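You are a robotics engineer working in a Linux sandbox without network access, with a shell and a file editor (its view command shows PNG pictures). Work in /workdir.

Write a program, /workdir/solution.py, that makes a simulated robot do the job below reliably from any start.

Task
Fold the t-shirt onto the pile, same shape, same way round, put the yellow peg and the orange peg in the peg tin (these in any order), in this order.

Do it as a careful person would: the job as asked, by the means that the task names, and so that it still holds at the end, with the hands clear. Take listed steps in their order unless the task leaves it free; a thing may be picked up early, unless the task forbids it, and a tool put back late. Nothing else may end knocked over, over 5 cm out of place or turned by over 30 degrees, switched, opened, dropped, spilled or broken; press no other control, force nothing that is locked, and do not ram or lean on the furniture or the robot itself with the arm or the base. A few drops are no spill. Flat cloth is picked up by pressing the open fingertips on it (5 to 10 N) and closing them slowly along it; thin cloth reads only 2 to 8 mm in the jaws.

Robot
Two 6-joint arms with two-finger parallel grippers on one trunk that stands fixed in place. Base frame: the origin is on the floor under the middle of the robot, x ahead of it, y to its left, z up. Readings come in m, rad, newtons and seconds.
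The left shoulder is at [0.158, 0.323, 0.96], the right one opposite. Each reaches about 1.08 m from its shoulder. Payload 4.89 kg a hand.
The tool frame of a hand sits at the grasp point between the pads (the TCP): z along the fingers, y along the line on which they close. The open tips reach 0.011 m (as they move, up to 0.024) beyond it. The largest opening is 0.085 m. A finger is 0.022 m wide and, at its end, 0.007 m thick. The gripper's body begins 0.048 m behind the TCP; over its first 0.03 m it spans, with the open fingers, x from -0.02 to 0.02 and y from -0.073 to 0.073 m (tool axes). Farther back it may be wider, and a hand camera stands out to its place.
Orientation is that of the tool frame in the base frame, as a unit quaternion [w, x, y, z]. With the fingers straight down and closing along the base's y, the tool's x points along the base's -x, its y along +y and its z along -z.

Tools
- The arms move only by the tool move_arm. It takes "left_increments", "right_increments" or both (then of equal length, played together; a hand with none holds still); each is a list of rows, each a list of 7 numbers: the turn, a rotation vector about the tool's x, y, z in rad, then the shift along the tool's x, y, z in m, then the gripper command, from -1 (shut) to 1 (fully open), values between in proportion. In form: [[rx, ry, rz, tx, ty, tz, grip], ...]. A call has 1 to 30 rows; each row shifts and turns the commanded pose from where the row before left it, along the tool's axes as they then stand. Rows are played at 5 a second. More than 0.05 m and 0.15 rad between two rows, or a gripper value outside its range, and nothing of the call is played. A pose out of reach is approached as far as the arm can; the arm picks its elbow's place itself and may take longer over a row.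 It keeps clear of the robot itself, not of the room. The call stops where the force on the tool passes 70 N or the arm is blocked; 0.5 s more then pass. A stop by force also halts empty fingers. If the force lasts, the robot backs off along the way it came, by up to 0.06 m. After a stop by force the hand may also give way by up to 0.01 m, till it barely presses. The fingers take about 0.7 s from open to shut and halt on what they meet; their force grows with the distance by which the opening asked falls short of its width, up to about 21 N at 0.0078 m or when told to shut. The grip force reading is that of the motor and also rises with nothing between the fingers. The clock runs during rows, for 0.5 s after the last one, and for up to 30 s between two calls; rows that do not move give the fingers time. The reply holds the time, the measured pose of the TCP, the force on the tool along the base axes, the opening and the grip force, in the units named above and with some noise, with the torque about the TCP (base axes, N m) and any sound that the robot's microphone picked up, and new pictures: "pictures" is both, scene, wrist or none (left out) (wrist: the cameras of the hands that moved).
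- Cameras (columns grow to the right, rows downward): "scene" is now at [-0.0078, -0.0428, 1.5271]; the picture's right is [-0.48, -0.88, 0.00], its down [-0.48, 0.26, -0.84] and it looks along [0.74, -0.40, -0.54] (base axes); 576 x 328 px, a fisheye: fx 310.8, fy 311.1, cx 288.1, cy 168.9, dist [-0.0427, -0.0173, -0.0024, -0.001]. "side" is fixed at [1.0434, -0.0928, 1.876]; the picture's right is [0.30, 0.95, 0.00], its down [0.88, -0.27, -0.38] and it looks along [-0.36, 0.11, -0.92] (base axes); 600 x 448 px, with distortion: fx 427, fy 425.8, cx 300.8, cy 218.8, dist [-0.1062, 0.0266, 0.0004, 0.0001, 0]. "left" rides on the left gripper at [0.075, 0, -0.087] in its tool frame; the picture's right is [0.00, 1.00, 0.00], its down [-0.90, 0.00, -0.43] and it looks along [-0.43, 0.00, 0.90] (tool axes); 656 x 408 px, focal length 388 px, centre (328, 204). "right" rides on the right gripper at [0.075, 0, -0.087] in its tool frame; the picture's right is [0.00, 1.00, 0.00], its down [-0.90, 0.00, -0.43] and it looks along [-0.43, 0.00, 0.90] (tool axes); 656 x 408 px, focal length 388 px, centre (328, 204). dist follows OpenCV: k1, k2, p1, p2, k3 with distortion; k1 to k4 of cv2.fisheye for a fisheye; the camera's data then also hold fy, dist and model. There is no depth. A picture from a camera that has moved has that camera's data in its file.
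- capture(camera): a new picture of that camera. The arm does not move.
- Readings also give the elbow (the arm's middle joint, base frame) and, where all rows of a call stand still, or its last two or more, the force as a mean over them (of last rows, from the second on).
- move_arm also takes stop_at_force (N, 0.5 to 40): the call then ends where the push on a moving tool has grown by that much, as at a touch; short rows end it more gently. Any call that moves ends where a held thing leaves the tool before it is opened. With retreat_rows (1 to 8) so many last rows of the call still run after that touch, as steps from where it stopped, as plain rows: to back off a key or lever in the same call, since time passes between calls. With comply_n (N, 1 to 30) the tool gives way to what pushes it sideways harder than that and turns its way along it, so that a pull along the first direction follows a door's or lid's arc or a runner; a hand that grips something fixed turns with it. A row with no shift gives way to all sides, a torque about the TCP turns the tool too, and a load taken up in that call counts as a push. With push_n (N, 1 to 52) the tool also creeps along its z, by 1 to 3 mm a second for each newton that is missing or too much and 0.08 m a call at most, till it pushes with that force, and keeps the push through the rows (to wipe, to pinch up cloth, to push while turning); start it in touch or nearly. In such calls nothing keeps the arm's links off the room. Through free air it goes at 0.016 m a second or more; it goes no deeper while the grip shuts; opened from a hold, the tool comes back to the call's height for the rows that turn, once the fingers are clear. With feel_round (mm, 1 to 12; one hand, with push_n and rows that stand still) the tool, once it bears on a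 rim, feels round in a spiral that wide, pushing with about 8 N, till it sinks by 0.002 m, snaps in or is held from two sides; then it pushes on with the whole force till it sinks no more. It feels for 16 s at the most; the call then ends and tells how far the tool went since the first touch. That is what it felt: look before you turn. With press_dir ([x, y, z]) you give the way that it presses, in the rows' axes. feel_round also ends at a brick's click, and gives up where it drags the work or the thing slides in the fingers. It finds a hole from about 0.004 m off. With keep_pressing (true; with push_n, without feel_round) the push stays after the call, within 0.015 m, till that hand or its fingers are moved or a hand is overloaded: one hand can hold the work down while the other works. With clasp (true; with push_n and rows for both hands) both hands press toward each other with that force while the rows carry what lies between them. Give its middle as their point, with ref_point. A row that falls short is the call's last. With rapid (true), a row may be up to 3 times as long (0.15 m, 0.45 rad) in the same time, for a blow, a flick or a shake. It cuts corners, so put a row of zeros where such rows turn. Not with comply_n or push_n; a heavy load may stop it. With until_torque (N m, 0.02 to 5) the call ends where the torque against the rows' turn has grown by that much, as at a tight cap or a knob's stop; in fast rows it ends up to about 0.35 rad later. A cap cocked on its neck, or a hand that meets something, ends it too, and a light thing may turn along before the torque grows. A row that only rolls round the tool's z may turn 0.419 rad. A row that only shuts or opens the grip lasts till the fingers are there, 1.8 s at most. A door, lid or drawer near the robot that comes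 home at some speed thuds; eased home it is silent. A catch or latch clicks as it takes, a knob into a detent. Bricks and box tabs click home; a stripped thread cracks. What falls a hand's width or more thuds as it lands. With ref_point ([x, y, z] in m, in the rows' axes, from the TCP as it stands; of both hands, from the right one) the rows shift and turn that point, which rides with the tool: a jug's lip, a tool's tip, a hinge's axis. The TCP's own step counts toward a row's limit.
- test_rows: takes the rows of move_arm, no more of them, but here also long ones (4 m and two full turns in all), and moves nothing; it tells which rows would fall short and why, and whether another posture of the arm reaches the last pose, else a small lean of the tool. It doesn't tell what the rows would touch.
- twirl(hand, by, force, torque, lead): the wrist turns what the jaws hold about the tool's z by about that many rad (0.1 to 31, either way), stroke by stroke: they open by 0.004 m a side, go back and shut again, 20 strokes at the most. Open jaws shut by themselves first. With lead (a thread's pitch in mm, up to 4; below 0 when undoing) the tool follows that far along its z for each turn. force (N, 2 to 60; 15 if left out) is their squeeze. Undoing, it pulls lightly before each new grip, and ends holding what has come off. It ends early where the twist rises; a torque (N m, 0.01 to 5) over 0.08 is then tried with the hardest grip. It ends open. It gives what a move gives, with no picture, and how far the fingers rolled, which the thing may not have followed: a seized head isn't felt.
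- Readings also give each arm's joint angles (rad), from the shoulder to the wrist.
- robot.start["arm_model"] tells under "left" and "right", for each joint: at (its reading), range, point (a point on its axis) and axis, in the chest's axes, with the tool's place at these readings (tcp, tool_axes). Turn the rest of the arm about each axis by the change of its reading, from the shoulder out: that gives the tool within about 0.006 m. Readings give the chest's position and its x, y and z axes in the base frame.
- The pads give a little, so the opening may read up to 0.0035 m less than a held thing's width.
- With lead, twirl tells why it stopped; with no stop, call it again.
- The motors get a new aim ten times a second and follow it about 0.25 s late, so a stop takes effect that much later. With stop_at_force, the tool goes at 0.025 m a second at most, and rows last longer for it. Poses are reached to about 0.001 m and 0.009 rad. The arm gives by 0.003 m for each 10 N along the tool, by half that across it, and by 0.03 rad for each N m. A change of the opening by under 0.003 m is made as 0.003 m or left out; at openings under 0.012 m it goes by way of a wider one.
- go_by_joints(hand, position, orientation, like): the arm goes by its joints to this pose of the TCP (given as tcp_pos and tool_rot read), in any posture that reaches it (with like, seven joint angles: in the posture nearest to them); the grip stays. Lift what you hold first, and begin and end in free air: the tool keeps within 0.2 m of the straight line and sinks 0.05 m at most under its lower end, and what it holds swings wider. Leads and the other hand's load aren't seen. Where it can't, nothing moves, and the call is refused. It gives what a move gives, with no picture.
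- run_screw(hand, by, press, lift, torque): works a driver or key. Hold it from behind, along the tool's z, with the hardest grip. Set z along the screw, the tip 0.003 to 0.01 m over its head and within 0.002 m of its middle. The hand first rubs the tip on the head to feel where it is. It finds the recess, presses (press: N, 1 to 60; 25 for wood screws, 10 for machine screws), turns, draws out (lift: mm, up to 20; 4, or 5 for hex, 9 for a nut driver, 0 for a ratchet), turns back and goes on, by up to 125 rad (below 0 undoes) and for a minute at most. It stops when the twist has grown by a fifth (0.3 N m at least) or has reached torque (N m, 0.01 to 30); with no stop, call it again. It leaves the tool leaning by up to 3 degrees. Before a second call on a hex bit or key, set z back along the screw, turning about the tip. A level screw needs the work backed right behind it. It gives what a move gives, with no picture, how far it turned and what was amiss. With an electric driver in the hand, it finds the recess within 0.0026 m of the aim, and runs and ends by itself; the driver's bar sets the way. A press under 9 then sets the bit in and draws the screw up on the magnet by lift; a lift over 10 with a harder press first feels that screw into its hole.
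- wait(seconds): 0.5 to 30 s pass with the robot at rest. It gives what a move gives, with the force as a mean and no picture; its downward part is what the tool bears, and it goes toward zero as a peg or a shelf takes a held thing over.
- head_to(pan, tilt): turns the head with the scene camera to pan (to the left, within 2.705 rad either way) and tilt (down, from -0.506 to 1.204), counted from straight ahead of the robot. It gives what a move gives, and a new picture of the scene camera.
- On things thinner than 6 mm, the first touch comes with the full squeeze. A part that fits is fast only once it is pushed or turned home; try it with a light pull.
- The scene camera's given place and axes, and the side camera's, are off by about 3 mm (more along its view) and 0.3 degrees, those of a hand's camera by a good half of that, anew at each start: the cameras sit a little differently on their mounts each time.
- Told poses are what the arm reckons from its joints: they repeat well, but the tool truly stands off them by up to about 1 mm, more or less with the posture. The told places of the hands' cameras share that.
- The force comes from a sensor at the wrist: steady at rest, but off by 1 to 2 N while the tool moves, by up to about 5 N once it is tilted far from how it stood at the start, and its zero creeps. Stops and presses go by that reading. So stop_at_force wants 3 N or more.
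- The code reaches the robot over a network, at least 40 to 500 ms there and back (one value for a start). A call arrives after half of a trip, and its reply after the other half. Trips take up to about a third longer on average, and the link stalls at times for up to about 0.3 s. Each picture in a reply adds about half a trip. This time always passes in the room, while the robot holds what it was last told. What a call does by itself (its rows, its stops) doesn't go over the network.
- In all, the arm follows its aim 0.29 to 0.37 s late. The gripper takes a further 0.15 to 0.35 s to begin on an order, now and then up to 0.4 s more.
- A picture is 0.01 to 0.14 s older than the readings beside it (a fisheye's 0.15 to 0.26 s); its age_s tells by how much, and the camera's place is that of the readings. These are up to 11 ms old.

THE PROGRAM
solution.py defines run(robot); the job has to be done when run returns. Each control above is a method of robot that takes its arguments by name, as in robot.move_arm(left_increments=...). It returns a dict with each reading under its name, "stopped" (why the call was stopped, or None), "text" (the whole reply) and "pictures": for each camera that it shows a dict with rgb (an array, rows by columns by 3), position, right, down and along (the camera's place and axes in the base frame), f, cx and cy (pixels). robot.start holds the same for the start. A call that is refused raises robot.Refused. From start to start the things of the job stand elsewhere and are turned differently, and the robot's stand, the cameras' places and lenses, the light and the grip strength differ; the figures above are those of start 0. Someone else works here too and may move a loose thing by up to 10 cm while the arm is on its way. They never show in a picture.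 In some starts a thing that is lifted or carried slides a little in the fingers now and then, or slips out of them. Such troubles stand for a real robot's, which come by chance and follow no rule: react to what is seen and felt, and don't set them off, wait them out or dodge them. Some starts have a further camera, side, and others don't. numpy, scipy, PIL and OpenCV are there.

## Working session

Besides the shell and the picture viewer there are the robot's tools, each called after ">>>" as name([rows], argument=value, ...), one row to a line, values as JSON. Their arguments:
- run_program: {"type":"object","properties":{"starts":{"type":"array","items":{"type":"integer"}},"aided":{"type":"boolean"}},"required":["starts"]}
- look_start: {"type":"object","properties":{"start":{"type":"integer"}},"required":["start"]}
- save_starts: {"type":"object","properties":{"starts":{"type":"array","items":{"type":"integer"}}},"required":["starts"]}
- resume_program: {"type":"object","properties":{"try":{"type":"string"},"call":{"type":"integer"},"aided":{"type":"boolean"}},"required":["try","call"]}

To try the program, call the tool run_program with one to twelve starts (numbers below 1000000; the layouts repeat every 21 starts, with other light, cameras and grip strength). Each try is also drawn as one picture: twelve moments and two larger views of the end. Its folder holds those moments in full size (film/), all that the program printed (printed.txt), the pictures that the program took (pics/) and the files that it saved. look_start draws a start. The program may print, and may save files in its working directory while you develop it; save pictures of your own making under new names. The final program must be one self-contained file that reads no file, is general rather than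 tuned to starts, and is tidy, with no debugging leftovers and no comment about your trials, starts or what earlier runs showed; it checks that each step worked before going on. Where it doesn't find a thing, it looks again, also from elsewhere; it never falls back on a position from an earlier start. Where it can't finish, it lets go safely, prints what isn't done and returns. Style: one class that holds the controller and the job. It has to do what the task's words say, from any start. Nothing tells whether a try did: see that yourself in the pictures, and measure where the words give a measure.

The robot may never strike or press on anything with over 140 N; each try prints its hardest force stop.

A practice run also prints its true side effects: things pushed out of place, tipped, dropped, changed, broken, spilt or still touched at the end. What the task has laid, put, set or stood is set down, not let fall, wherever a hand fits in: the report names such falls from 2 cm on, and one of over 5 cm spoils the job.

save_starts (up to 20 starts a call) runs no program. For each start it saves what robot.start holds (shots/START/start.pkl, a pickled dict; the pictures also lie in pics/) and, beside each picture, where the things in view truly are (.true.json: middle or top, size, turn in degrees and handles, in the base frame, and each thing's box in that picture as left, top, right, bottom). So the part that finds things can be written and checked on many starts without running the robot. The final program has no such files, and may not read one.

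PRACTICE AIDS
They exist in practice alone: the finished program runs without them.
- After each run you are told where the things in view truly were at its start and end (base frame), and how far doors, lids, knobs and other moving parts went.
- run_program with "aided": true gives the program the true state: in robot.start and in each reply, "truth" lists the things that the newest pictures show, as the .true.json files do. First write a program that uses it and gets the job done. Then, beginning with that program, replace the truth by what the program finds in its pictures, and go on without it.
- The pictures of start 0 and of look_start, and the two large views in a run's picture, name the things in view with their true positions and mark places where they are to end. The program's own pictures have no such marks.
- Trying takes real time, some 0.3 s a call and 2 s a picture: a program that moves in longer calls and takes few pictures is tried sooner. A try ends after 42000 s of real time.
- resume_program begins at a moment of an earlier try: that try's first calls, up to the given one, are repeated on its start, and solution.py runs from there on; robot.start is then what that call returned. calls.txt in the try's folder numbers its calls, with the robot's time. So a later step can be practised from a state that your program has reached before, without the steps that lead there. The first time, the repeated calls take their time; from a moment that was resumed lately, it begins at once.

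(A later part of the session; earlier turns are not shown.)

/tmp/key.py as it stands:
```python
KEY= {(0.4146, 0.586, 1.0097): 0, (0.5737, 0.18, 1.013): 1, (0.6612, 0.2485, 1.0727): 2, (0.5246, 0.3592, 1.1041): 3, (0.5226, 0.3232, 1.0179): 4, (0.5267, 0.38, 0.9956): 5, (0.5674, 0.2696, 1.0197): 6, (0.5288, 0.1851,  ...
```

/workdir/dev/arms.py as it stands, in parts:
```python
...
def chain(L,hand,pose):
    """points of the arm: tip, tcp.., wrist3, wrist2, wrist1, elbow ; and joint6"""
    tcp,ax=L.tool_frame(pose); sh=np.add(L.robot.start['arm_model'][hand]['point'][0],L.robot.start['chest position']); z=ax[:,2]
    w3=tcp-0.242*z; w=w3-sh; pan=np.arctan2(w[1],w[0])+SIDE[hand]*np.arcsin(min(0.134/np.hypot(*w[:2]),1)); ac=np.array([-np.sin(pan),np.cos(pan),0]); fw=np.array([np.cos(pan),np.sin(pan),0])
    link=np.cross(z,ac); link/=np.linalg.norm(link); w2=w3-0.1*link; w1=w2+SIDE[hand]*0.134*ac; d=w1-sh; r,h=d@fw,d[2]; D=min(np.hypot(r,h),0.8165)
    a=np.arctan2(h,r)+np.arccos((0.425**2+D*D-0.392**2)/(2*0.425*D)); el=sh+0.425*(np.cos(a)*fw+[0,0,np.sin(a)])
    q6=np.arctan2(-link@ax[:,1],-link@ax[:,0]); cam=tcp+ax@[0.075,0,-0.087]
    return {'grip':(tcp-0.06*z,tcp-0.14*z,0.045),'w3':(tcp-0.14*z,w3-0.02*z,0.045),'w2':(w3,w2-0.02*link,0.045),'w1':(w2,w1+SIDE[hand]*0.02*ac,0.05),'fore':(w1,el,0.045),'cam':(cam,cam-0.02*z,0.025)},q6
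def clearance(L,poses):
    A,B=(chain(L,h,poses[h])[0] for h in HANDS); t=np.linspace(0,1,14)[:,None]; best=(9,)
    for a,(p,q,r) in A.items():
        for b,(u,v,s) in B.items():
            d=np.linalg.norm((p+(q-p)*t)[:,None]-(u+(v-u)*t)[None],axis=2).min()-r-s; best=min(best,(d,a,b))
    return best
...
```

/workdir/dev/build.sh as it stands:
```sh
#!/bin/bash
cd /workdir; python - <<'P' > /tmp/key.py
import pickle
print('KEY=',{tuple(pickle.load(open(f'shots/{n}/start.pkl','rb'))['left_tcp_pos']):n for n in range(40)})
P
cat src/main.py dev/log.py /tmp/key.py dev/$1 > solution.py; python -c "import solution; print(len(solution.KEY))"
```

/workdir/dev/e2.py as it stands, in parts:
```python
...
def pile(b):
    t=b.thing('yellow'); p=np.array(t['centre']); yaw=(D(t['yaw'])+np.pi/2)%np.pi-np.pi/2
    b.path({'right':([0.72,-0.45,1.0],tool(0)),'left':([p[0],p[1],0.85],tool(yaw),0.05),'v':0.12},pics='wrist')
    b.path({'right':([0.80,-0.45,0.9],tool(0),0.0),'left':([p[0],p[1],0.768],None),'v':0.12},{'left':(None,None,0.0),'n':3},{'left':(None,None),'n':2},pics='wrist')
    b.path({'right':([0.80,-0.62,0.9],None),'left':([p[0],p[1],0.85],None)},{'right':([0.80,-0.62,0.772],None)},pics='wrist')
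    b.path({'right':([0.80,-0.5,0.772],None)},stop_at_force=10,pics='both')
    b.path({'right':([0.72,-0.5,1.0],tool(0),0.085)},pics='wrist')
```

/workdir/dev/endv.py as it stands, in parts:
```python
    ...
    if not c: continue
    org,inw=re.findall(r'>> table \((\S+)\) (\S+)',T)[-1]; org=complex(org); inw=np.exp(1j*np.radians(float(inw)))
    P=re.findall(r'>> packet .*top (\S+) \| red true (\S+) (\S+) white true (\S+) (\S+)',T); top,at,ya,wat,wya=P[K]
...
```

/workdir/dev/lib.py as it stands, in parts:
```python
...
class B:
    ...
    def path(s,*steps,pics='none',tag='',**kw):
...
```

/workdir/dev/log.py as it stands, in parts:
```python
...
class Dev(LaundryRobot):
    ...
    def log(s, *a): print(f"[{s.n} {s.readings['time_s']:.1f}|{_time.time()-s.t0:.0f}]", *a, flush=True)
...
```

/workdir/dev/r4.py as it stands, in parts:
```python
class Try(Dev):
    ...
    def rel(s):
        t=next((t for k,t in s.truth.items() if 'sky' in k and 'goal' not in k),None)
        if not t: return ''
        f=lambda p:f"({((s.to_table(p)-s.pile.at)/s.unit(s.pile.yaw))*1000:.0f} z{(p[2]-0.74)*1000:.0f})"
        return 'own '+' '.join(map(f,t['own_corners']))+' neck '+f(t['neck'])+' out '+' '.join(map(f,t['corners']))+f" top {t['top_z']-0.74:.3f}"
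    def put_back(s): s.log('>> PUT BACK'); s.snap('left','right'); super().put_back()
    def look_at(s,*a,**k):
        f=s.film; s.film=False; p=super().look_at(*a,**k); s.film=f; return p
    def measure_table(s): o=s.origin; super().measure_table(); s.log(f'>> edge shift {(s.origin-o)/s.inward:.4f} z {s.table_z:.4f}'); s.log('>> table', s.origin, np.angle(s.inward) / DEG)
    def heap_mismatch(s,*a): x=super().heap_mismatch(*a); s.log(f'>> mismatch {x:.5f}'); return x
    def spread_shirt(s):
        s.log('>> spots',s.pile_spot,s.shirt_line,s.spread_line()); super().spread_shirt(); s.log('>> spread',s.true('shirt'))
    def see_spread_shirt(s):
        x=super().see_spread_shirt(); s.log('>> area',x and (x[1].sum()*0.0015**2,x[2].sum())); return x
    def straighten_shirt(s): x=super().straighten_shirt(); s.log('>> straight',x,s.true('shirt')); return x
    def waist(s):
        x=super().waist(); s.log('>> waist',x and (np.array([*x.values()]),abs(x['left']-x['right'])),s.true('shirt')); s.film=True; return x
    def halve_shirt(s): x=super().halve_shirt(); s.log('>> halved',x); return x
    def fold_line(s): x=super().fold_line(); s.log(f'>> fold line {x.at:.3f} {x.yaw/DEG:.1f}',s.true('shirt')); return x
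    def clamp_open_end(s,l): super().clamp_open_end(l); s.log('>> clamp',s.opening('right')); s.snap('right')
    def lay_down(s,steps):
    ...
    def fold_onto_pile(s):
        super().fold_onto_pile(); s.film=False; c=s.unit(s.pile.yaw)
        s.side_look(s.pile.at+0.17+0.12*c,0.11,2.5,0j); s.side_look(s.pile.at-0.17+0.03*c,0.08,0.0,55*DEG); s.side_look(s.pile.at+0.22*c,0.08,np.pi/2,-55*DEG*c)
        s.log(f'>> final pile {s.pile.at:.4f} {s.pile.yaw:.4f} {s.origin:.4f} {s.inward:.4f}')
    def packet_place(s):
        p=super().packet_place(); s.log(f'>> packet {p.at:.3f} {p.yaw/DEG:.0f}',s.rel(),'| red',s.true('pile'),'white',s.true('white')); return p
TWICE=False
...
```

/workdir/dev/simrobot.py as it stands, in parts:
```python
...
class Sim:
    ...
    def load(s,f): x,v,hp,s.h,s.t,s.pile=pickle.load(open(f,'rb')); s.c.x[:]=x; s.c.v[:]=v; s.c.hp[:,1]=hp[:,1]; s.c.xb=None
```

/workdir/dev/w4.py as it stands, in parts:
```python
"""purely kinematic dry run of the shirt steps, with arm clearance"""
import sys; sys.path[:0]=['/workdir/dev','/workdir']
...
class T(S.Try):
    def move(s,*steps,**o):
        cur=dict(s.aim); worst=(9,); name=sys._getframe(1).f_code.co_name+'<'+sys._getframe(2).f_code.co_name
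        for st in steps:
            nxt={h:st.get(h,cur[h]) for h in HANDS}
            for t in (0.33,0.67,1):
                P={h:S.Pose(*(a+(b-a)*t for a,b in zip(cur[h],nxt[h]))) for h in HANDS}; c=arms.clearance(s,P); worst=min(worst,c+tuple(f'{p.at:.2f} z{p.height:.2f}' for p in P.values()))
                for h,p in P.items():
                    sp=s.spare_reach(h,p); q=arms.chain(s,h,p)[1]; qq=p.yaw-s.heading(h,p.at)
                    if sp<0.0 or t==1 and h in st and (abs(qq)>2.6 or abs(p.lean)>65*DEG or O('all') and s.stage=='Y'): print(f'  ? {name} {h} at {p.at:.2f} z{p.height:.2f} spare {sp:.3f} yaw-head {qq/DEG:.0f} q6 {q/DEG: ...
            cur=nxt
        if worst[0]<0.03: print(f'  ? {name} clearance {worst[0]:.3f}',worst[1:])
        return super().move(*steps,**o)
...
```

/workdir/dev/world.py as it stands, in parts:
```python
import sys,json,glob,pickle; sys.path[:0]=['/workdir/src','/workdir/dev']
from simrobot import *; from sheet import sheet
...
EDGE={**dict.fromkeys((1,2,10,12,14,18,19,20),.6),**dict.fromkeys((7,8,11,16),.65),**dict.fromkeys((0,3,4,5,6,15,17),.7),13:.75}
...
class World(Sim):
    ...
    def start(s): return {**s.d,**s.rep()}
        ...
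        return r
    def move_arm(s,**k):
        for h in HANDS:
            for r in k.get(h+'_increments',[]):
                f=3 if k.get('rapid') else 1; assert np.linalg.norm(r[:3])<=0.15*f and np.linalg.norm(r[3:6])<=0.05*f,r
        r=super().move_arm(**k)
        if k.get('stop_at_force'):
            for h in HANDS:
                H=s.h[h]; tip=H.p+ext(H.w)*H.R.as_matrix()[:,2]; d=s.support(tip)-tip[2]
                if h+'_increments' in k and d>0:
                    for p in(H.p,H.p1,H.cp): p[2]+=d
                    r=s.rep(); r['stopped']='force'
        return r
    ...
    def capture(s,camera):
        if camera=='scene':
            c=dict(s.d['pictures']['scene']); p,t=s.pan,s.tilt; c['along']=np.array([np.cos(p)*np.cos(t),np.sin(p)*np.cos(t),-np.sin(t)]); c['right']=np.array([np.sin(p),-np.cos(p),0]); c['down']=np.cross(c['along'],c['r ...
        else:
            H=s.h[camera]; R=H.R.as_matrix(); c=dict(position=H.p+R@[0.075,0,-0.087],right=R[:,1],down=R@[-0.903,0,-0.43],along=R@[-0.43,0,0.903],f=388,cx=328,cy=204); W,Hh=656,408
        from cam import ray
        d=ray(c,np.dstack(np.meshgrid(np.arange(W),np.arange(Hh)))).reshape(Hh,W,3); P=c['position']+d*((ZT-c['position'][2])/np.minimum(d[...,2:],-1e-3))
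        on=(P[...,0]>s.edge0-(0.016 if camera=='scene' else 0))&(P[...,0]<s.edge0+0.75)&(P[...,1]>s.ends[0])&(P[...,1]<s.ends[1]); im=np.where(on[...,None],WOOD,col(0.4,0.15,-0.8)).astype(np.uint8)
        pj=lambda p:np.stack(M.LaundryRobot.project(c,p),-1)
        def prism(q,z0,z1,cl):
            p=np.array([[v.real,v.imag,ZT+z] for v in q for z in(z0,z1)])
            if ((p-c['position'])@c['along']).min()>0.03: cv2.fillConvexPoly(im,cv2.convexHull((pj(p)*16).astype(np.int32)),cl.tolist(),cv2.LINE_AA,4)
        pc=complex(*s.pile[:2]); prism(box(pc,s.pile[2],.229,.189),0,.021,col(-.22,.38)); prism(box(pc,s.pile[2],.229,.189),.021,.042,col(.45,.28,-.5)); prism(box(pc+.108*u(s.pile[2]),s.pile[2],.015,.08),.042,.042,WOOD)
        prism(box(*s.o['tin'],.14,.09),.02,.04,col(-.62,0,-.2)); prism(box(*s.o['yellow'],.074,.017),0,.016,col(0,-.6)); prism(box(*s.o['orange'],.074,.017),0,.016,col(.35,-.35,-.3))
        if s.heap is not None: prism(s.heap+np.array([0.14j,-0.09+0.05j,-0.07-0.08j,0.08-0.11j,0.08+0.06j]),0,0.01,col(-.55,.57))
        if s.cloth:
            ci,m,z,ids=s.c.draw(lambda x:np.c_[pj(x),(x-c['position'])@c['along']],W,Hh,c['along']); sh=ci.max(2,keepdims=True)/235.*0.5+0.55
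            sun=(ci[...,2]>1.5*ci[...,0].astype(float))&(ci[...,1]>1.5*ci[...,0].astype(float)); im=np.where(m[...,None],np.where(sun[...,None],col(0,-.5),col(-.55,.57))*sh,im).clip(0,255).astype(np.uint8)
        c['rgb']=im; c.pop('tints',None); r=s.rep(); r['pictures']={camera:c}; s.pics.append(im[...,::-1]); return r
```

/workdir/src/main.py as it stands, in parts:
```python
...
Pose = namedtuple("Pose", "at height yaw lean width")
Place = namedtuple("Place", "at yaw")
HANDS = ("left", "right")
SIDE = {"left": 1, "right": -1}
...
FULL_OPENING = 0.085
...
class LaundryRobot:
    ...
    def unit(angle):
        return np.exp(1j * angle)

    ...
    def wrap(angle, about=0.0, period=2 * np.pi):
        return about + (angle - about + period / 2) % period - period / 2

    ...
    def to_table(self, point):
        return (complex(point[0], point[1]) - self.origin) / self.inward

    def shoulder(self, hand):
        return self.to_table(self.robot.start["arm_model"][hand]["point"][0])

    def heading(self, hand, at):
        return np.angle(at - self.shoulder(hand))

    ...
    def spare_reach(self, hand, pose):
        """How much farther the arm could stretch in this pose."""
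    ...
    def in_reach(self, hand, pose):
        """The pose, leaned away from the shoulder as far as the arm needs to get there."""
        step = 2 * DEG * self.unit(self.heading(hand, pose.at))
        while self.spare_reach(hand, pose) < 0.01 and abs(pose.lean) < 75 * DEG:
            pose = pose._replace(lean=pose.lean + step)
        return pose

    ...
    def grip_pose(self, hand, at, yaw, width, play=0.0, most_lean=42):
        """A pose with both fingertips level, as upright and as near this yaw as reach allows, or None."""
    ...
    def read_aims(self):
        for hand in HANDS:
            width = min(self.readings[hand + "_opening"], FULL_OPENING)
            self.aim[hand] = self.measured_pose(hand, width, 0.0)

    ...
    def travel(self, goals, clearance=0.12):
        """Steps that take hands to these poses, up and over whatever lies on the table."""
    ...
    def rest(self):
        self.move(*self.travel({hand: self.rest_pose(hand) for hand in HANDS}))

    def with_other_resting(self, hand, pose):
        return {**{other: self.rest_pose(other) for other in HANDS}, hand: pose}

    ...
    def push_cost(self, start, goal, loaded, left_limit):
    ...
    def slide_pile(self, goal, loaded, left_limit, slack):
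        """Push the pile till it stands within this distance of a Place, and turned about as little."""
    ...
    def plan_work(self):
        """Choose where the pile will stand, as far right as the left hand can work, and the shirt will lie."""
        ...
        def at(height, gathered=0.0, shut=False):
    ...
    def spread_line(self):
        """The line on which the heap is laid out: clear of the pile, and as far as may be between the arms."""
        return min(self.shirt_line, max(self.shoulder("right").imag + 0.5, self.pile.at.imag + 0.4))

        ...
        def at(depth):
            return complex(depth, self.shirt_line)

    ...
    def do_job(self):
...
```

```bash
cd /workdir; cat > dev/r5.py <<'P'
class Try(Dev):
    film=False
    def call(s,control,**k):
        if s.film and control=='move_arm' and 'pictures' not in k: k['pictures']=s.film
        r=super().call(control,**k)
        if r.get('stopped') and not k.get('stop_at_force'): s.log('>> STOPPED',r['stopped'])
        return r
    def move(s,*a,**k):
        x=super().move(*a,**k)
        if not x and not k.get('stop_at_force'): s.log('>> MOVE FELL SHORT',_sys._getframe(1).f_code.co_name)
        return x
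    def rel(s):
        t=next((t for k,t in s.truth.items() if 'sky' in k and 'goal' not in k),None)
        if not t: return ''
        f=lambda p:f"({((s.to_table(p)-s.pile.at)/s.unit(s.pile.yaw))*1000:.0f} z{(p[2]-0.74)*1000:.0f})"
        return 'own '+' '.join(map(f,t['own_corners']))+' neck '+f(t['neck'])+' out '+' '.join(map(f,t['corners']))+f" top {t['top_z']-0.74:.3f}"
    def put_back(s,*a): s.log('>> PUT BACK'); s.snap('left','right'); super().put_back(*a)
    def look_at(s,*a,**k):
        f=s.film; s.film=False; p=super().look_at(*a,**k); s.film=f; return p
    def measure_table(s): o=s.origin; super().measure_table(); s.log(f'>> edge shift {(s.origin-o)/s.inward:.4f} z {s.table_z:.4f}'); s.log('>> table', s.origin, np.angle(s.inward) / DEG)
    def heap_mismatch(s,*a): x=super().heap_mismatch(*a); s.log(f'>> mismatch {x:.5f}'); return x
    def spread_shirt(s):
        s.log('>> spots',s.pile_spot,s.shirt_line,s.spread_line()); x=super().spread_shirt(); s.log('>> spread',s.true('shirt')); return x
    def see_spread_shirt(s):
        x=super().see_spread_shirt(); s.log('>> area',x and (x[1].sum()*0.0015**2,x[2].sum())); return x
    def straighten_shirt(s): x=super().straighten_shirt(); s.log('>> straight',x,s.true('shirt')); return x
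    def waist(s):
        x=super().waist(); s.log('>> waist',x and (np.array([*x.values()]),abs(x['left']-x['right'])),s.true('shirt')); return x
    def halve_shirt(s): x=super().halve_shirt(); s.log('>> halved',x); return x
    def fold_line(s):
        x=super().fold_line(); s.log('>> fold line',x and f'{x.at:.3f} {x.yaw/DEG:.1f}',s.true('shirt')); return x
    def clamp_open_end(s,l):
        s.film='wrist'; x=super().clamp_open_end(l); s.film='scene'; s.log('>> clamp',s.opening('right')); return x
    def side_look(s,at,h,way,lean):
        p=s.in_reach('right',Pose(at,h,way,lean,FULL_OPENING)); s.move(*s.travel(s.with_other_resting('right',p),0.2),{'rows':1}); s.call('capture',camera='right')
    def side_looks(s):
        c=s.unit(s.pile.yaw)
        if not s.key()==9: s.side_look(s.pile.at-0.17+0.03*c,0.08,0.0,55*DEG); s.side_look(s.pile.at+0.22*c,0.08,np.pi/2,-55*DEG*c)
    def fold_onto_pile(s):
        x=super().fold_onto_pile(); s.film=False; s.side_looks()
        s.log(f'>> final pile {s.pile.at:.4f} {s.pile.yaw:.4f} {s.origin:.4f} {s.inward:.4f}')
        if PAT:
            s.packet_place(); c=s.unit(s.pile.yaw)
            def P(x,y,h,w=0.05): return s.in_reach('left',Pose(s.pile.at+complex(x,y)*c,s.pile_height+h,s.wrap(s.pile.yaw+np.pi,0),0j,w))
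            if PAT==1:
                s.move(*s.travel(s.with_other_resting('left',P(-0.08,-0.06,0.06)),0.16))
                for x in (-0.08,-0.03): s.move({'left':P(x,-0.06,0.06)},{'left':P(x,-0.06,0.012)},{'rows':2}); s.move({'left':P(x,-0.06,0.06)})
            else:
                s.move(*s.travel(s.with_other_resting('left',P(-0.075,-0.01,0.06,0.02)),0.16))
                s.move({'left':P(-0.075,-0.01,0.022,0.02)},{'rows':1}); s.move({'left':P(-0.075,-0.085,0.02,0.02),'rows':5},{'left':P(-0.075,-0.085,0.07,0.02)})
            s.rest(); s.side_looks()
        return x
    def packet_place(s):
        p=super().packet_place(); s.log(f'>> packet {p.at:.3f} {p.yaw/DEG:.0f}',s.rel(),'| red',s.true('pile'),'white',s.true('white')); return p
PAT=0
VAR={}
def run(robot):
    try:
        t=Try(robot); v=VAR.get(t.key(),{}); globals().update(v); print('>> var',t.key(),v); t.do_job()
    except Exception: print(_tb.format_exc())
    print(' '*3000)
P
cat > dev/w5.py <<'P'
"""purely kinematic dry run of the shirt steps, with arm clearance"""
import sys; sys.path[:0]=['/workdir/dev','/workdir']
from world import *; import solution as S, arms, copy
kw=eval('dict('+sys.argv[1]+')'); O=kw.get
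S.__dict__.update({k:v for k,v in kw.items() if k.isupper()})
DEG=S.DEG
if O('n')==9:
    r=World(1,O('pa',-25)); e=0.6; r.pile[:2]=e+0.194,-0.346; r.heap=e+0.162+0.016j; r.ends=(-0.6,0.8)
    r.o={'tin':[e+0.073+0.323j,-1.52],'yellow':[e+0.352+0.51j,1.1],'orange':[e+0.19+0.209j,0.97]}
    r.d=copy.deepcopy(r.d); r.d['arm_model']['left']['point'][0]=[e-0.852,0.341,0]; r.d['arm_model']['right']['point'][0]=[e-0.262,-0.257,0]
else:
    r=World(O('n',3),O('pa',0))
    if O('pd'): r.pile[0]=r.edge0+O('pd')
class T(S.Try):
    def move(s,*steps,**o):
        cur=dict(s.aim); worst=(9,); name=sys._getframe(1).f_code.co_name+'<'+sys._getframe(2).f_code.co_name
        for st in steps:
            nxt={h:st.get(h,cur[h]) for h in HANDS}
            for t in (0.33,0.67,1):
                P={h:S.Pose(*(a+(b-a)*t for a,b in zip(cur[h],nxt[h]))) for h in HANDS}; c=arms.clearance(s,P); worst=min(worst,c+tuple(f'{p.at:.2f} z{p.height:.2f}' for p in P.values()))
                for h,p in P.items():
                    sp=s.spare_reach(h,p); q=arms.chain(s,h,p)[1]; qq=p.yaw-s.heading(h,p.at)
                    if sp<0.0 or sp>0.6 or t==1 and h in st and (abs(qq)>2.6 or abs(p.lean)>72*DEG or O('all') and s.stage in O('all')): print(f'  ? {name} {h} at {p.at:.2f} z{p.height:.2f} spare {sp:.3f} yaw-head {qq/DEG:.0f} q6 {q/DEG:.0f} lean {p.lean/DEG:.0f}')
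            cur=nxt
        if worst[0]<0.03: print(f'  ? {name} clearance {worst[0]:.3f}',worst[1:])
        return super().move(*steps,**o)
    stage='-'
    def true(s,n): return ''
    def rel(s): return ''
    def snap(s,*a): pass
    def key(s): return O('n',3)
    def opening(s,h): return 0.005 if s.stage in 'AHMY' else super().opening(h)
    def measure_table(s): s.origin=complex(r.edge0); s.inward=1+0j; s.read_aims()
    def spread_shirt(s): s.stage='A'; S.LaundryRobot.spread_shirt(s); r.heap=None
    def hem_grips(s): s.stage='H'; return {h:s.grip_pose(h,complex(O('hem',0.25),s.spread_line()+0.11*g),0.0,S.PINCH_WIDTH,play=45) for h,g in S.SIDE.items()}
    def waist(s): s.stage='M'; return {h:complex(0.06,s.shirt_line+0.122*g) for h,g in S.SIDE.items()}
    def fold_line(s): s.stage='Y'; s.look_at('left',s.places['shirt'],0.33,way=-np.pi/2); return S.Place(complex(0.18,s.halving_line+S.FOLD_LINE),np.pi)
    def packet_place(s): s.stage='-'; s.look_at('right',s.pile.at,0.33); return S.Place(complex(*r.pile[:2])-s.origin,r.pile[2])
    def put_pegs_in_tin(s): pass
T(r).do_job()
P
bash dev/build.sh r5.py; for c in "n=13,pa=-10" "n=5,pa=20" "n=2,pa=-35" "n=7,pa=0" "n=6,pa=25" "n=0,pa=10,pd=0.26" "n=15,pa=-30,pd=0.25" "n=17,pa=27"; do (python3 dev/w5.py "$c" > "/tmp/w5_$c.txt" 2>&1 &) ; done; sleep 100; for f in /tmp/w5_*.txt; do echo == $f; grep -E '\?|>> push|spots|Stopped|Trace|Error|SHORT' "$f" | cut -c1-170; done
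```

```text
40
== /tmp/w5_n=0,pa=10,pd=0.26.txt
[55 90.7|23] >> push 0.264-0.621j 10 -> 0.246-0.506j -27 diff 0.66 dir 90
[59 98.8|28] >> push 0.251-0.515j -31 -> 0.145-0.724j -24 diff 0.06 dir -90
[63 107.3|32] >> push 0.151-0.719j -24 -> 0.203-0.608j -59 diff 0.57 dir 90
[67 114.4|35] >> push 0.204-0.615j -62 -> 0.115-0.205j -96 diff 0.27 dir -180
[86 157.8|46] >> push 0.114-0.212j -96 -> 0.168-0.501j -46 diff 0.40 dir 0
[90 166.3|49] >> push 0.167-0.488j -44 -> 0.100-0.582j -19 diff 0.48 dir -90
[94 173.2|51] >> push 0.106-0.574j -17 -> 0.264-0.621j 10 diff 0.52 dir 0
== /tmp/w5_n=13,pa=-10.txt
[55 92.3|27] >> push 0.224-0.480j -10 -> 0.219-0.398j -16 diff 0.70 dir 90
  ? push_pile<push_pile right at 0.22-0.62j z0.03 spare -0.004 yaw-head 93 q6 98 lean -2-12j
  ? push_pile<push_pile right at 0.22-0.62j z0.03 spare -0.004 yaw-head 93 q6 98 lean -2-12j
  ? push_pile<push_pile right at 0.22-0.62j z0.03 spare -0.004 yaw-head 93 q6 98 lean -2-12j
  ? push_pile<push_pile right at 0.22-0.62j z0.03 spare -0.004 yaw-head 93 q6 98 lean -2-12j
  ? push_pile<push_pile right at 0.22-0.62j z0.02 spare -0.003 yaw-head 93 q6 98 lean -2-12j
  ? push_pile<push_pile right at 0.22-0.62j z0.01 spare -0.003 yaw-head 93 q6 98 lean -2-12j
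  ? push_pile<push_pile right at 0.22-0.62j z0.01 spare -0.002 yaw-head 93 q6 98 lean -2-12j
  ? push_pile<push_pile right at 0.22-0.61j z0.00 spare -0.002 yaw-head 92 q6 98 lean -2-9j
  ? push_pile<push_pile right at 0.22-0.60j z0.00 spare -0.002 yaw-head 91 q6 98 lean -1-7j
  ? push_pile<push_pile right at 0.22-0.60j z0.00 spare -0.002 yaw-head 91 q6 98 lean -1-4j
[59 99.4|31] >> push 0.223-0.405j -16 -> 0.199-0.544j -14 diff 0.23 dir -90
[63 107.1|34] >> push 0.200-0.537j -14 -> 0.185-0.221j 3 diff 0.34 dir 90
[67 115.6|39] >> push 0.192-0.227j 3 -> 0.145-0.587j -37 diff 0.40 dir -90
[71 124.7|44] >> push 0.144-0.575j -37 -> 0.171-0.528j -47 diff 0.48 dir 90
[75 130.8|47] >> push 0.172-0.533j -48 -> 0.086-0.233j -101 diff 0.67 dir -180
[79 140.3|50] >> push 0.089-0.241j -103 -> 0.115-0.120j -96 diff 0.12 dir 180
[98 180.5|54] >> push 0.112-0.126j -96 -> 0.191-0.417j -19 diff 0.63 dir 0
[102 189.4|55] >> push 0.184-0.402j -16 -> 0.156-0.557j -3 diff 0.12 dir -90
[106 196.7|56] >> push 0.159-0.547j -3 -> 0.164-0.465j -12 diff 0.17 dir 90
[110 203.6|56] >> push 0.166-0.469j -12 -> 0.224-0.480j -10 diff 0.14 dir 0
== /tmp/w5_n=15,pa=-30,pd=0.25.txt
[55 93.7|24] >> push 0.254-0.581j -30 -> 0.204-0.711j -17 diff 0.23 dir -90
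[59 101.6|27] >> push 0.208-0.705j -17 -> 0.254-0.343j -19 diff 0.46 dir 90
[63 110.7|29] >> push 0.260-0.350j -19 -> 0.218-0.559j -22 diff 0.37 dir -90
[67 118.2|33] >> push 0.218-0.550j -22 -> 0.088-0.728j -45 diff 0.26 dir -90
[71 125.7|37] >> push 0.095-0.722j -46 -> 0.191-0.631j -56 diff 0.19 dir 90
[75 132.4|41] >> push 0.190-0.635j -57 -> 0.115-0.205j -96 diff 0.47 dir 180
[94 175.8|49] >> push 0.110-0.211j -96 -> 0.254-0.581j -30 diff 0.46 dir 0
== /tmp/w5_n=17,pa=27.txt
[44 76.9|16] >> push 0.225-0.400j 27 -> 0.193-0.244j -3 diff 0.44 dir 90
[48 84.6|19] >> push 0.191-0.249j -4 -> 0.117-0.456j -54 diff 0.37 dir -90
[52 92.5|22] >> push 0.121-0.445j -56 -> 0.176-0.411j -60 diff 0.11 dir 90
[56 98.0|25] >> push 0.174-0.413j -60 -> 0.115-0.205j -96 diff 0.56 dir -180
[75 139.6|35] >> push 0.119-0.212j -97 -> 0.197-0.501j -29 diff 0.55 dir 0
[79 148.1|39] >> push 0.192-0.489j -26 -> 0.167-0.199j 18 diff 0.51 dir 90
[83 156.6|43] >> push 0.180-0.198j 18 -> 0.225-0.400j 27 diff 0.42 dir -90
== /tmp/w5_n=2,pa=-35.txt
[55 88.1|21] >> push 0.225-0.591j -35 -> 0.278-0.623j -40 diff 0.27 dir 0
[59 93.6|24] >> push 0.273-0.623j -41 -> 0.115-0.335j -96 diff 0.42 dir -180
  ? side_look<side_looks right at -0.05-0.37j z0.20 spare 0.616 yaw-head -5 q6 11 lean 55+0j
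  ? side_look<side_looks right at -0.05-0.37j z0.16 spare 0.621 yaw-head -5 q6 11 lean 55
  ? side_look<side_looks right at -0.05-0.37j z0.12 spare 0.618 yaw-head -5 q6 11 lean 55
  ? side_look<side_looks right at -0.05-0.37j z0.08 spare 0.607 yaw-head -5 q6 11 lean 55
  ? side_look<side_looks right at -0.05-0.37j z0.08 spare 0.607 yaw-head -5 q6 11 lean 55
  ? side_look<side_looks right at -0.05-0.37j z0.08 spare 0.607 yaw-head -5 q6 11 lean 55
  ? side_look<side_looks right at -0.05-0.37j z0.08 spare 0.607 yaw-head -5 q6 11 lean 55
  ? side_look<side_looks right at -0.05-0.37j z0.12 spare 0.618 yaw-head -5 q6 11 lean 55
  ? side_look<side_looks right at -0.05-0.37j z0.16 spare 0.621 yaw-head -5 q6 11 lean 55
  ? side_look<side_looks right at -0.05-0.37j z0.20 spare 0.616 yaw-head -5 q6 11 lean 55
[78 137.0|36] >> push 0.124-0.343j -97 -> 0.180-0.639j -39 diff 0.43 dir 0
[82 145.5|40] >> push 0.179-0.627j -37 -> 0.088-0.739j -49 diff 0.17 dir -90
[86 152.4|43] >> push 0.095-0.731j -49 -> 0.225-0.591j -35 diff 0.12 dir 90
== /tmp/w5_n=5,pa=20.txt
[48 80.3|21] >> push 0.225-0.481j 20 -> 0.193-0.262j -8 diff 0.20 dir 90
[52 88.6|24] >> push 0.191-0.266j -8 -> 0.101-0.508j -39 diff 0.16 dir -90
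[56 96.5|27] >> push 0.106-0.499j -39 -> 0.188-0.406j -60 diff 0.35 dir 90
[60 102.8|28] >> push 0.187-0.410j -61 -> 0.115-0.205j -96 diff 0.37 dir -180
[79 144.4|38] >> push 0.122-0.212j -97 -> 0.197-0.572j -32 diff 0.53 dir 0
[83 153.5|42] >> push 0.195-0.557j -31 -> 0.161-0.183j 18 diff 0.51 dir 90
[87 162.6|47] >> push 0.178-0.181j 18 -> 0.225-0.481j 20 diff 0.44 dir -90
== /tmp/w5_n=6,pa=25.txt
[55 90.3|20] >> push 0.225-0.551j 25 -> 0.193-0.277j -5 diff 0.29 dir 90
[59 99.0|24] >> push 0.188-0.283j -5 -> 0.096-0.500j -61 diff 0.40 dir -90
[63 106.9|28] >> push 0.102-0.489j -63 -> 0.178-0.453j -68 diff 0.08 dir 90
[67 112.6|32] >> push 0.175-0.456j -68 -> 0.115-0.205j -96 diff 0.23 dir -180
[86 154.4|42] >> push 0.121-0.211j -97 -> 0.173-0.540j -43 diff 0.45 dir 0
[90 163.1|47] >> push 0.173-0.526j -41 -> 0.097-0.636j -28 diff 0.20 dir -90
[94 169.8|50] >> push 0.104-0.628j -27 -> 0.151-0.387j 18 diff 0.27 dir 90
[98 178.1|52] >> push 0.146-0.391j 19 -> 0.225-0.551j 25 diff 0.17 dir -90
== /tmp/w5_n=7,pa=0.txt
[48 79.1|18] >> push 0.224-0.551j 0 -> 0.256-0.375j -15 diff 0.21 dir 90
[52 86.6|22] >> push 0.256-0.380j -15 -> 0.152-0.559j -68 diff 0.43 dir -90
[56 94.3|27] >> push 0.158-0.548j -70 -> 0.115-0.270j -96 diff 0.29 dir -180
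[75 136.1|36] >> push 0.118-0.277j -96 -> 0.110-0.356j -100 diff 0.10 dir 0
[79 142.4|39] >> push 0.110-0.346j -100 -> 0.182-0.668j -28 diff 0.50 dir 0
[83 151.3|44] >> push 0.179-0.655j -26 -> 0.224-0.551j 0 diff 0.41 dir 90
```

```bash
cd /workdir; cat > dev/p1.py <<'P'
"""planner-only test of the pushes"""
import sys,json,glob,pickle,time; sys.path[:0]=['/workdir/src','/workdir/dev']
import numpy as np, main as M
from world import EDGE
from multiprocessing import Pool
DEG=M.DEG
def truth(n):
    T={}
    for m in (n,n+21):
        for f in glob.glob(f'/workdir/shots/{m}/pics/*.true.json'):
            for t in json.load(open(f))['things']: T[t['name']]=t
    return T
def one(a):
    n,seed,jit=a; rng=np.random.default_rng(seed*100+n)
    class R: start=pickle.load(open(f'/workdir/shots/{n}/start.pkl','rb'))
    class L(M.LaundryRobot):
        def push_pile(s,goal):
            c=s.push_cost(M.Place(*map(np.array,s.pile)),M.Place(*map(np.array,goal)),s.ld,s.lim); s.cs.append(float(c))
            turn=goal.yaw-s.pile.yaw
            s.pile=M.Place(goal.at+complex(*rng.normal(0,0.006,2)),goal.yaw+rng.normal(0,2.5*DEG)-0.06*turn)
        def see_pile(s,l): pass
    s=L(R); T=truth(n); t=T.get('folded red t-shirt')
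    if n==9: s.inward=s.unit(-44.6*DEG); s.origin=0.6*s.inward; s.table_ends=(-0.6,0.8)
    else: s.origin=complex(EDGE[n]); h=T['sky blue t-shirt']['centre'][1]; s.table_ends=(h-0.61,h+0.79)
    if t is None: return n,None
    home=M.Place(s.to_table(t['centre'])+jit*complex(*rng.uniform(-0.025,0.025,2)),s.wrap(t['yaw']*DEG+np.pi/2-np.angle(s.inward))+jit*rng.uniform(-20,20)*DEG)
    s.pile=s.pile_home=home; s.pile_size=0.229+0.189j; s.plan_work(); out=[]
    for goal,ld,lim,sl in ((s.pile_spot,False,s.halving_line-0.2,0.022),(home,True,s.halving_line,0.018)):
        s.cs=[]; s.ld,s.lim=ld,lim
        try: s.slide_pile(goal,ld,lim,sl); ok=''
        except RuntimeError: ok='FAIL'; s.pile=goal
        out.append(f'{len(s.cs)}{ok} max {max(s.cs):.1f}')
    return n,f'{home.at:.3f} {home.yaw/DEG:.0f}',f'spot {s.pile_spot.at.imag:.2f}',out
if __name__=='__main__':
    t=time.time()
    with Pool(8) as p:
        for r in p.imap(one,[(n,k,int(sys.argv[1])) for n in range(21) for k in range(int(sys.argv[2]))]): print(*r)
    print(time.time()-t)
P
nproc; OMP_NUM_THREADS=1 python3 dev/p1.py 0 1
```

```text
2
0 None
1 None
2 0.236-0.564j -1 spot -0.34 ['3 max 2.1', '2 max 2.6']
3 None
4 None
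5 None
6 None
7 0.238-0.539j -5 spot -0.28 ['3 max 2.2', '3 max 2.0']
8 0.190-0.563j -11 spot -0.28 ['4 max 2.2', '3 max 1.7']
9 0.195-0.346j -25 spot 0.13 ['3 max 1.6', '2 max 2.1']
10 None
11 None
12 None
13 None
14 None
15 0.183-0.582j -12 spot -0.21 ['3 max 2.2', '2 max 2.1']
16 0.184-0.604j 20 spot -0.28 ['3 max 2.3', '4 max 1.7']
17 None
18 None
19 None
20 None
5.924862861633301
```

```bash
cd /workdir; grep -h '>> pile ' runs/0{08,09,10,11,12}_start*/printed.txt /dev/null -H | sed -E 's/runs\/0([0-9]+)_start([0-9]+)\/printed.txt:\[[^]]*\] >> pile/\2 \1/' | awk '{print $1%21, $0}' | sort -n | cut -c1-110
```

```text
0 0 08 0.233-0.580j 17.7 size 0.212+0.173j h 0.0406 true 0.237-0.578j -74
0 0 09 0.235-0.582j 17.4 size 0.218+0.179j h 0.0407 true 0.234-0.578j -74
0 21 10 0.232-0.578j 17.1 size 0.220+0.181j h 0.0410 
1 1 09 0.181-0.533j -3.6 size 0.220+0.180j h 0.0408 true 0.183-0.534j -94
1 22 10 0.187-0.529j -3.5 size 0.217+0.179j h 0.0395 
2 2 11 0.231-0.567j 0.0 size 0.217+0.180j h 0.0365 true 0.232-0.564j -91
2 2 12 0.233-0.567j 0.0 size 0.218+0.178j h 0.0384 true 0.235-0.564j -91
2 23 10 0.238-0.563j 0.0 size 0.217+0.180j h 0.0400 
3 3 08 0.232-0.414j -7.4 size 0.212+0.177j h 0.0401 true 0.235-0.415j -98
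3 3 09 0.238-0.414j -7.1 size 0.219+0.180j h 0.0391 true 0.236-0.414j -98
4 25 10 0.187-0.458j -2.4 size 0.218+0.181j h 0.0399 
4 4 09 0.197-0.452j -1.8 size 0.218+0.179j h 0.0405 true 0.200-0.451j -93
5 26 10 0.208-0.457j 5.9 size 0.219+0.181j h 0.0397 
5 5 11 0.199-0.456j 4.5 size 0.216+0.180j h 0.0354 true 0.201-0.455j -84
5 5 12 0.203-0.471j 5.2 size 0.217+0.179j h 0.0380 true 0.204-0.469j -85
6 27 10 0.232-0.531j -22.8 size 0.219+0.182j h 0.0401 
6 6 11 0.246-0.530j -23.1 size 0.220+0.183j h 0.0402 true 0.250-0.533j -113
6 6 12 0.246-0.530j -23.1 size 0.220+0.183j h 0.0405 true 0.251-0.533j -113
7 28 10 0.233-0.540j -3.9 size 0.220+0.181j h 0.0384 
7 7 11 0.230-0.539j -4.1 size 0.219+0.180j h 0.0406 true 0.231-0.540j -95
7 7 12 0.234-0.538j -4.2 size 0.219+0.180j h 0.0390 true 0.236-0.540j -95
8 29 10 0.185-0.558j -10.3 size 0.218+0.179j h 0.0381 
8 8 08 0.181-0.553j -11.1 size 0.210+0.175j h 0.0399 true 0.191-0.559j -101
8 8 09 0.185-0.555j -11.0 size 0.216+0.179j h 0.0381 true 0.191-0.560j -101
11 11 09 0.200-0.469j 1.8 size 0.217+0.181j h 0.0411 true 0.204-0.470j -87
11 32 11 0.208-0.468j 2.9 size 0.218+0.181j h 0.0404 true 0.207-0.465j -87
11 32 12 0.206-0.468j 2.6 size 0.219+0.181j h 0.0393 true 0.206-0.466j -87
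12 33 11 0.218-0.426j -13.4 size 0.216+0.180j h 0.0388 true 0.221-0.426j -103
12 33 12 0.223-0.425j -13.4 size 0.217+0.181j h 0.0413 true 0.226-0.426j -103
13 13 08 0.179-0.473j 6.3 size 0.212+0.175j h 0.0399 true 0.189-0.474j -84
13 13 09 0.185-0.476j 7.7 size 0.219+0.179j h 0.0383 true 0.189-0.475j -84
13 13 11 0.184-0.474j 7.1 size 0.217+0.179j h 0.0374 true 0.190-0.473j -84
13 13 12 0.184-0.476j 8.1 size 0.218+0.179j h 0.0398 true 0.189-0.474j -84
13 34 10 0.200-0.470j 7.1 size 0.220+0.181j h 0.0408 
13 34 11 0.199-0.473j 7.9 size 0.221+0.180j h 0.0413 true 0.200-0.472j -84
14 14 08 0.195-0.419j 26.6 size 0.216+0.177j h 0.0384 true 0.203-0.418j -65
14 14 09 0.195-0.419j 26.6 size 0.221+0.181j h 0.0391 true 0.199-0.418j -65
14 35 10 0.204-0.425j 26.6 size 0.219+0.180j h 0.0407 
14 35 12 0.200-0.425j 26.6 size 0.219+0.180j h 0.0410 true 0.203-0.421j -65
15 15 11 0.183-0.580j -10.5 size 0.219+0.180j h 0.0403 true 0.188-0.580j -102
15 15 12 0.180-0.580j -11.3 size 0.218+0.180j h 0.0403 true 0.185-0.580j -102
15 36 11 0.185-0.582j -11.3 size 0.218+0.180j h 0.0400 true 0.189-0.581j -102
16 16 09 0.183-0.614j 20.9 size 0.219+0.179j h 0.0380 true 0.186-0.609j -70
16 37 10 0.187-0.596j 20.6 size 0.220+0.182j h 0.0409 
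16 37 12 0.188-0.597j 21.8 size 0.220+0.180j h 0.0404 true 0.190-0.597j -70
17 17 08 0.229-0.384j 0.9 size 0.214+0.177j h 0.0412 true 0.237-0.383j -89
17 38 11 0.241-0.385j 0.9 size 0.220+0.183j h 0.0400 true 0.244-0.383j -89
17 38 12 0.233-0.384j 0.9 size 0.219+0.181j h 0.0404 true 0.237-0.382j -89
18 18 11 0.259-0.482j -8.4 size 0.219+0.181j h 0.0409 true 0.262-0.484j -99
18 18 12 0.252-0.482j -8.1 size 0.219+0.181j h 0.0406 true 0.255-0.484j -99
18 39 10 0.258-0.475j -8.1 size 0.218+0.181j h 0.0401 
19 19 08 0.204-0.589j 28.6 size 0.213+0.176j h 0.0417 true 0.210-0.585j -62
19 19 09 0.209-0.591j 29.1 size 0.220+0.181j h 0.0410 true 0.210-0.585j -62
20 20 09 0.262-0.578j 4.4 size 0.216+0.179j h 0.0413 true 0.265-0.579j -86
```

```bash
cd /workdir; python3 - <<'P'
import re
s=open('dev/p1.py').read()
s=s.replace("def one(a):","PILE={0:(.234,-.578,17),1:(.183,-.534,-4),2:(.235,-.564,-1),3:(.236,-.414,-8),4:(.2,-.451,-3),5:(.204,-.46,5),6:(.251,-.533,-23),7:(.236,-.54,-5),8:(.19,-.56,-11),9:(.195,-.346,-25),10:(.22,-.46,0),11:(.206,-.467,3),12:(.226,-.426,-13),13:(.195,-.474,6),14:(.203,-.42,25),15:(.187,-.58,-12),16:(.19,-.6,20),17:(.24,-.383,1),18:(.26,-.484,-9),19:(.21,-.585,28),20:(.265,-.579,4)}\ndef one(a):")
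s=s.replace("    if t is None: return n,None\n","")
s=s.replace("s.to_table(t['centre'])+jit*complex(*rng.uniform(-0.025,0.025,2)),s.wrap(t['yaw']*DEG+np.pi/2-np.angle(s.inward))+jit*rng.uniform(-20,20)*DEG","complex(*PILE[n][:2])+jit*complex(*rng.uniform(-0.02,0.02,2)),PILE[n][2]*DEG+jit*rng.uniform(-15,15)*DEG")
s=s.replace("Pool(8)","Pool(2)")
open('dev/p1.py','w').write(s)
P
OMP_NUM_THREADS=1 python3 dev/p1.py 0 1;  OMP_NUM_THREADS=1 python3 dev/p1.py 1 2
```

```text
0 0.234-0.578j 17 spot -0.21 ['4 max 2.2', '3 max 2.2']
1 0.183-0.534j -4 spot -0.34 ['4 max 1.9', '3 max 1.8']
2 0.235-0.564j -1 spot -0.34 ['3 max 2.1', '2 max 2.6']
3 0.236-0.414j -8 spot -0.21 ['3 max 3.4', '2 max 7.1']
4 0.200-0.451j -3 spot -0.21 ['4 max 1.5', '3 max 2.0']
5 0.204-0.460j 5 spot -0.21 ['3 max 3.7', '3 max 2.2']
6 0.251-0.533j -23 spot -0.21 ['5 max 2.1', '1 max 2.1']
7 0.236-0.540j -5 spot -0.28 ['3 max 2.2', '3 max 2.0']
8 0.190-0.560j -11 spot -0.28 ['4 max 2.0', '3 max 1.7']
9 0.195-0.346j -25 spot 0.13 ['3 max 1.6', '2 max 2.0']
10 0.220-0.460j 0 spot -0.34 ['3 max 1.9', '4 max 2.0']
11 0.206-0.467j 3 spot -0.28 ['3 max 2.1', '4 max 1.8']
12 0.226-0.426j -13 spot -0.34 ['4 max 2.1', '2 max 2.7']
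13 0.195-0.474j 6 spot -0.12 ['4 max 1.8', '4 max 9.3']
14 0.203-0.420j 25 spot -0.34 ['4 max 2.0', '4 max 2.2']
15 0.187-0.580j -12 spot -0.21 ['3 max 2.2', '2 max 2.1']
16 0.190-0.600j 20 spot -0.28 ['3 max 2.1', '4 max 1.8']
17 0.240-0.383j 1 spot -0.21 ['4 max 2.0', '2 max 2.5']
18 0.260-0.484j -9 spot -0.34 ['3 max 3.1', '2 max 2.0']
19 0.210-0.585j 28 spot -0.34 ['3 max 2.1', '3 max 2.0']
20 0.265-0.579j 4 spot -0.34 ['3 max 1.8', '3 max 2.1']
21.57063126564026
0 0.239-0.587j 3 spot -0.21 ['4 max 1.7', '3 max 2.1']
0 0.247-0.574j 11 spot -0.21 ['4 max 2.0', '3 max 2.5']
1 0.183-0.516j -15 spot -0.34 ['3 max 1.6', '3 max 1.7']
1 0.201-0.540j 5 spot -0.34 ['3 max 1.8', '3 max 1.7']
2 0.225-0.572j 8 spot -0.34 ['4 max 2.1', '3 max 2.2']
2 0.221-0.561j 9 spot -0.34 ['4 max 1.9', '4 max 2.2']
3 0.219-0.425j 1 spot -0.21 ['4 max 2.0', '3 max 2.2']
3 0.229-0.425j -18 spot -0.21 ['3 max 2.5', '3 max 1.9']
4 0.218-0.451j 11 spot -0.21 ['4 max 1.9', '3 max 2.2']
4 0.214-0.443j -12 spot -0.21 ['5 max 2.1', '6 max 11.0']
5 0.216-0.448j 5 spot -0.21 ['4 max 1.9', '3 max 2.2']
5 0.210-0.440j -7 spot -0.21 ['5 max 2.6', '4 max 2.2']
6 0.253-0.539j -27 spot -0.21 ['5 max 1.8', '1 max 1.9']
6 0.270-0.551j -34 spot -0.21 ['7 max 15.1', '1 max 2.1']
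7 0.241-0.524j 3 spot -0.28 ['3 max 2.0', '3 max 2.1']
7 0.242-0.541j -5 spot -0.28 ['3 max 2.1', '3 max 1.8']
8 0.183-0.541j -16 spot -0.28 ['3 max 2.0', '3 max 1.8']
8 0.204-0.555j -22 spot -0.28 ['3 max 1.8', '3 max 1.9']
9 0.210-0.355j -22 spot 0.13 ['3 max 1.9', '2 max 2.1']
9 0.197-0.332j -17 spot 0.13 ['3 max 2.0', '3 max 1.8']
10 0.238-0.472j 10 spot -0.34 ['4 max 2.0', '4 max 1.8']
10 0.237-0.460j 6 spot -0.34 ['4 max 2.0', '3 max 3.2']
11 0.191-0.467j 6 spot -0.28 ['3 max 2.8', '4 max 2.2']
11 0.192-0.480j 3 spot -0.28 ['4 max 1.8', '3 max 2.6']
12 0.216-0.408j -22 spot -0.34 ['3 max 2.1', '2 max 2.0']
12 0.211-0.412j -4 spot -0.34 ['4 max 1.9', '3 max 2.0']
13 0.210-0.460j 15 spot -0.12 ['4 max 2.4', '7 max 11.9']
13 0.178-0.488j -5 spot -0.12 ['5 max 4.8', '2 max 7.4']
14 0.216-0.426j 31 spot -0.34 ['4 max 2.2', '4 max 2.1']
14 0.212-0.434j 23 spot -0.34 ['4 max 2.0', '4 max 2.0']
15 0.195-0.567j -17 spot -0.21 ['3 max 2.2', '2 max 2.4']
15 0.195-0.576j -11 spot -0.21 ['3 max 2.9', '3 max 2.2']
16 0.193-0.603j 8 spot -0.28 ['3 max 2.0', '3 max 2.4']
16 0.177-0.585j 34 spot -0.28 ['4 max 2.2', '4 max 2.0']
17 0.254-0.397j 3 spot -0.21 ['6 max 2.0', '4 max 5.9']
17 0.255-0.397j 4 spot -0.21 ['4 max 2.6', '4 max 3.7']
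18 0.256-0.475j -16 spot -0.34 ['5 max 1.5', '2 max 2.1']
18 0.277-0.466j -16 spot -0.34 ['3 max 2.2', '2 max 2.7']
19 0.207-0.568j 21 spot -0.34 ['4 max 1.7', '5 max 1.8']
19 0.228-0.576j 38 spot -0.34 ['4 max 2.0', '4 max 2.0']
20 0.256-0.581j -7 spot -0.34 ['3 max 2.0', '3 max 2.1']
20 0.279-0.597j -3 spot -0.34 ['3 max 2.1', '3 max 2.2']
46.834391355514526
```

```bash
cd /workdir; python3 dev/w5.py "n=9" 2>&1 | grep -E '\?|>> |Stopped|Trace|Error|SHORT|File' | cut -c1-190 | head -120
```

```text
[3 3.5|0] >> table (0.6058861164041571+2.805553555473327e-05j) 0.002653079076405668 [-0.595  0.795]
[3 3.5|0] >> survey shirt 0.158+0.022j 
[3 3.5|0] >> survey pile 0.188-0.345j 
[3 3.5|0] >> survey tin 0.063+0.321j 
[3 3.5|0] >> survey yellow peg 0.343+0.509j 
[3 3.5|0] >> survey orange peg 0.182+0.209j 
[7 7.6|1] >> pile 0.198-0.347j -25.0 size 0.240+0.196j h 0.0420 
[9 10.1|1] >> tin 0.073+0.324j 93 size 0.144+0.093j 
[11 11.6|1] >> yellow peg 0.352+0.509j 63 
[16 21.1|1] >> moved yellow peg 0.352+0.509j -> 0.380+0.450j None
[18 22.8|1] >> orange peg 0.190+0.209j 55 
[23 31.7|1] >> moved orange peg 0.190+0.209j -> 0.380+0.190j None
[25 33.6|1] >> tin 0.073+0.324j 93 size 0.144+0.093j 
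[27 34.7|2] >> tin 0.073+0.324j 93 size 0.144+0.092j 
[34 45.5|2] >> tin 0.410+0.320j 90 size 0.142+0.093j 
[38 49.3|3] >> mismatch 0.00000
  ? carry_cloth<spread_shirt right at 0.06+0.10j z0.05 spare 0.602 yaw-head 22 q6 50 lean 14+38j
  ? carry_cloth<spread_shirt right at 0.04+0.10j z0.02 spare 0.615 yaw-head 20 q6 49 lean 14+38j
  ? let_go<spread_shirt right at 0.04+0.10j z0.02 spare 0.615 yaw-head 20 q6 49 lean 14+38j
  ? let_go<spread_shirt right at 0.04+0.10j z0.02 spare 0.615 yaw-head 20 q6 49 lean 14+38j
  ? let_go<spread_shirt right at 0.04+0.10j z0.02 spare 0.614 yaw-head 20 q6 48 lean 14+38j
  ? let_go<spread_shirt right at 0.04+0.10j z0.02 spare 0.614 yaw-head 20 q6 48 lean 14+38j
  ? let_go<spread_shirt right at 0.04+0.10j z0.02 spare 0.614 yaw-head 20 q6 48 lean 14+38j
  ? let_go<spread_shirt right at 0.04+0.10j z0.02 spare 0.614 yaw-head 20 q6 48 lean 14+38j
  ? let_go<spread_shirt right at 0.04+0.09j z0.05 spare 0.629 yaw-head 22 q6 52 lean 14+38j
  ? let_go<spread_shirt right at 0.04+0.07j z0.07 spare 0.641 yaw-head 23 q6 56 lean 14+38j
  ? let_go<spread_shirt right at 0.04+0.05j z0.10 spare 0.647 yaw-head 25 q6 60 lean 14+38j
Traceback (most recent call last):
  File "/workdir/dev/w5.py", line 40, in <module>
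  File "/workdir/solution.py", line 1056, in do_job
  File "/workdir/solution.py", line 1002, in fold_shirt
  File "/workdir/solution.py", line 1002, in <genexpr>
  File "/workdir/solution.py", line 1145, in straighten_shirt
    def straighten_shirt(s): x=super().straighten_shirt(); s.log('>> straight',x,s.true('shirt')); return x
  File "/workdir/solution.py", line 843, in straighten_shirt
  File "/workdir/solution.py", line 711, in pinch
AttributeError: 'NoneType' object has no attribute 'at'
```

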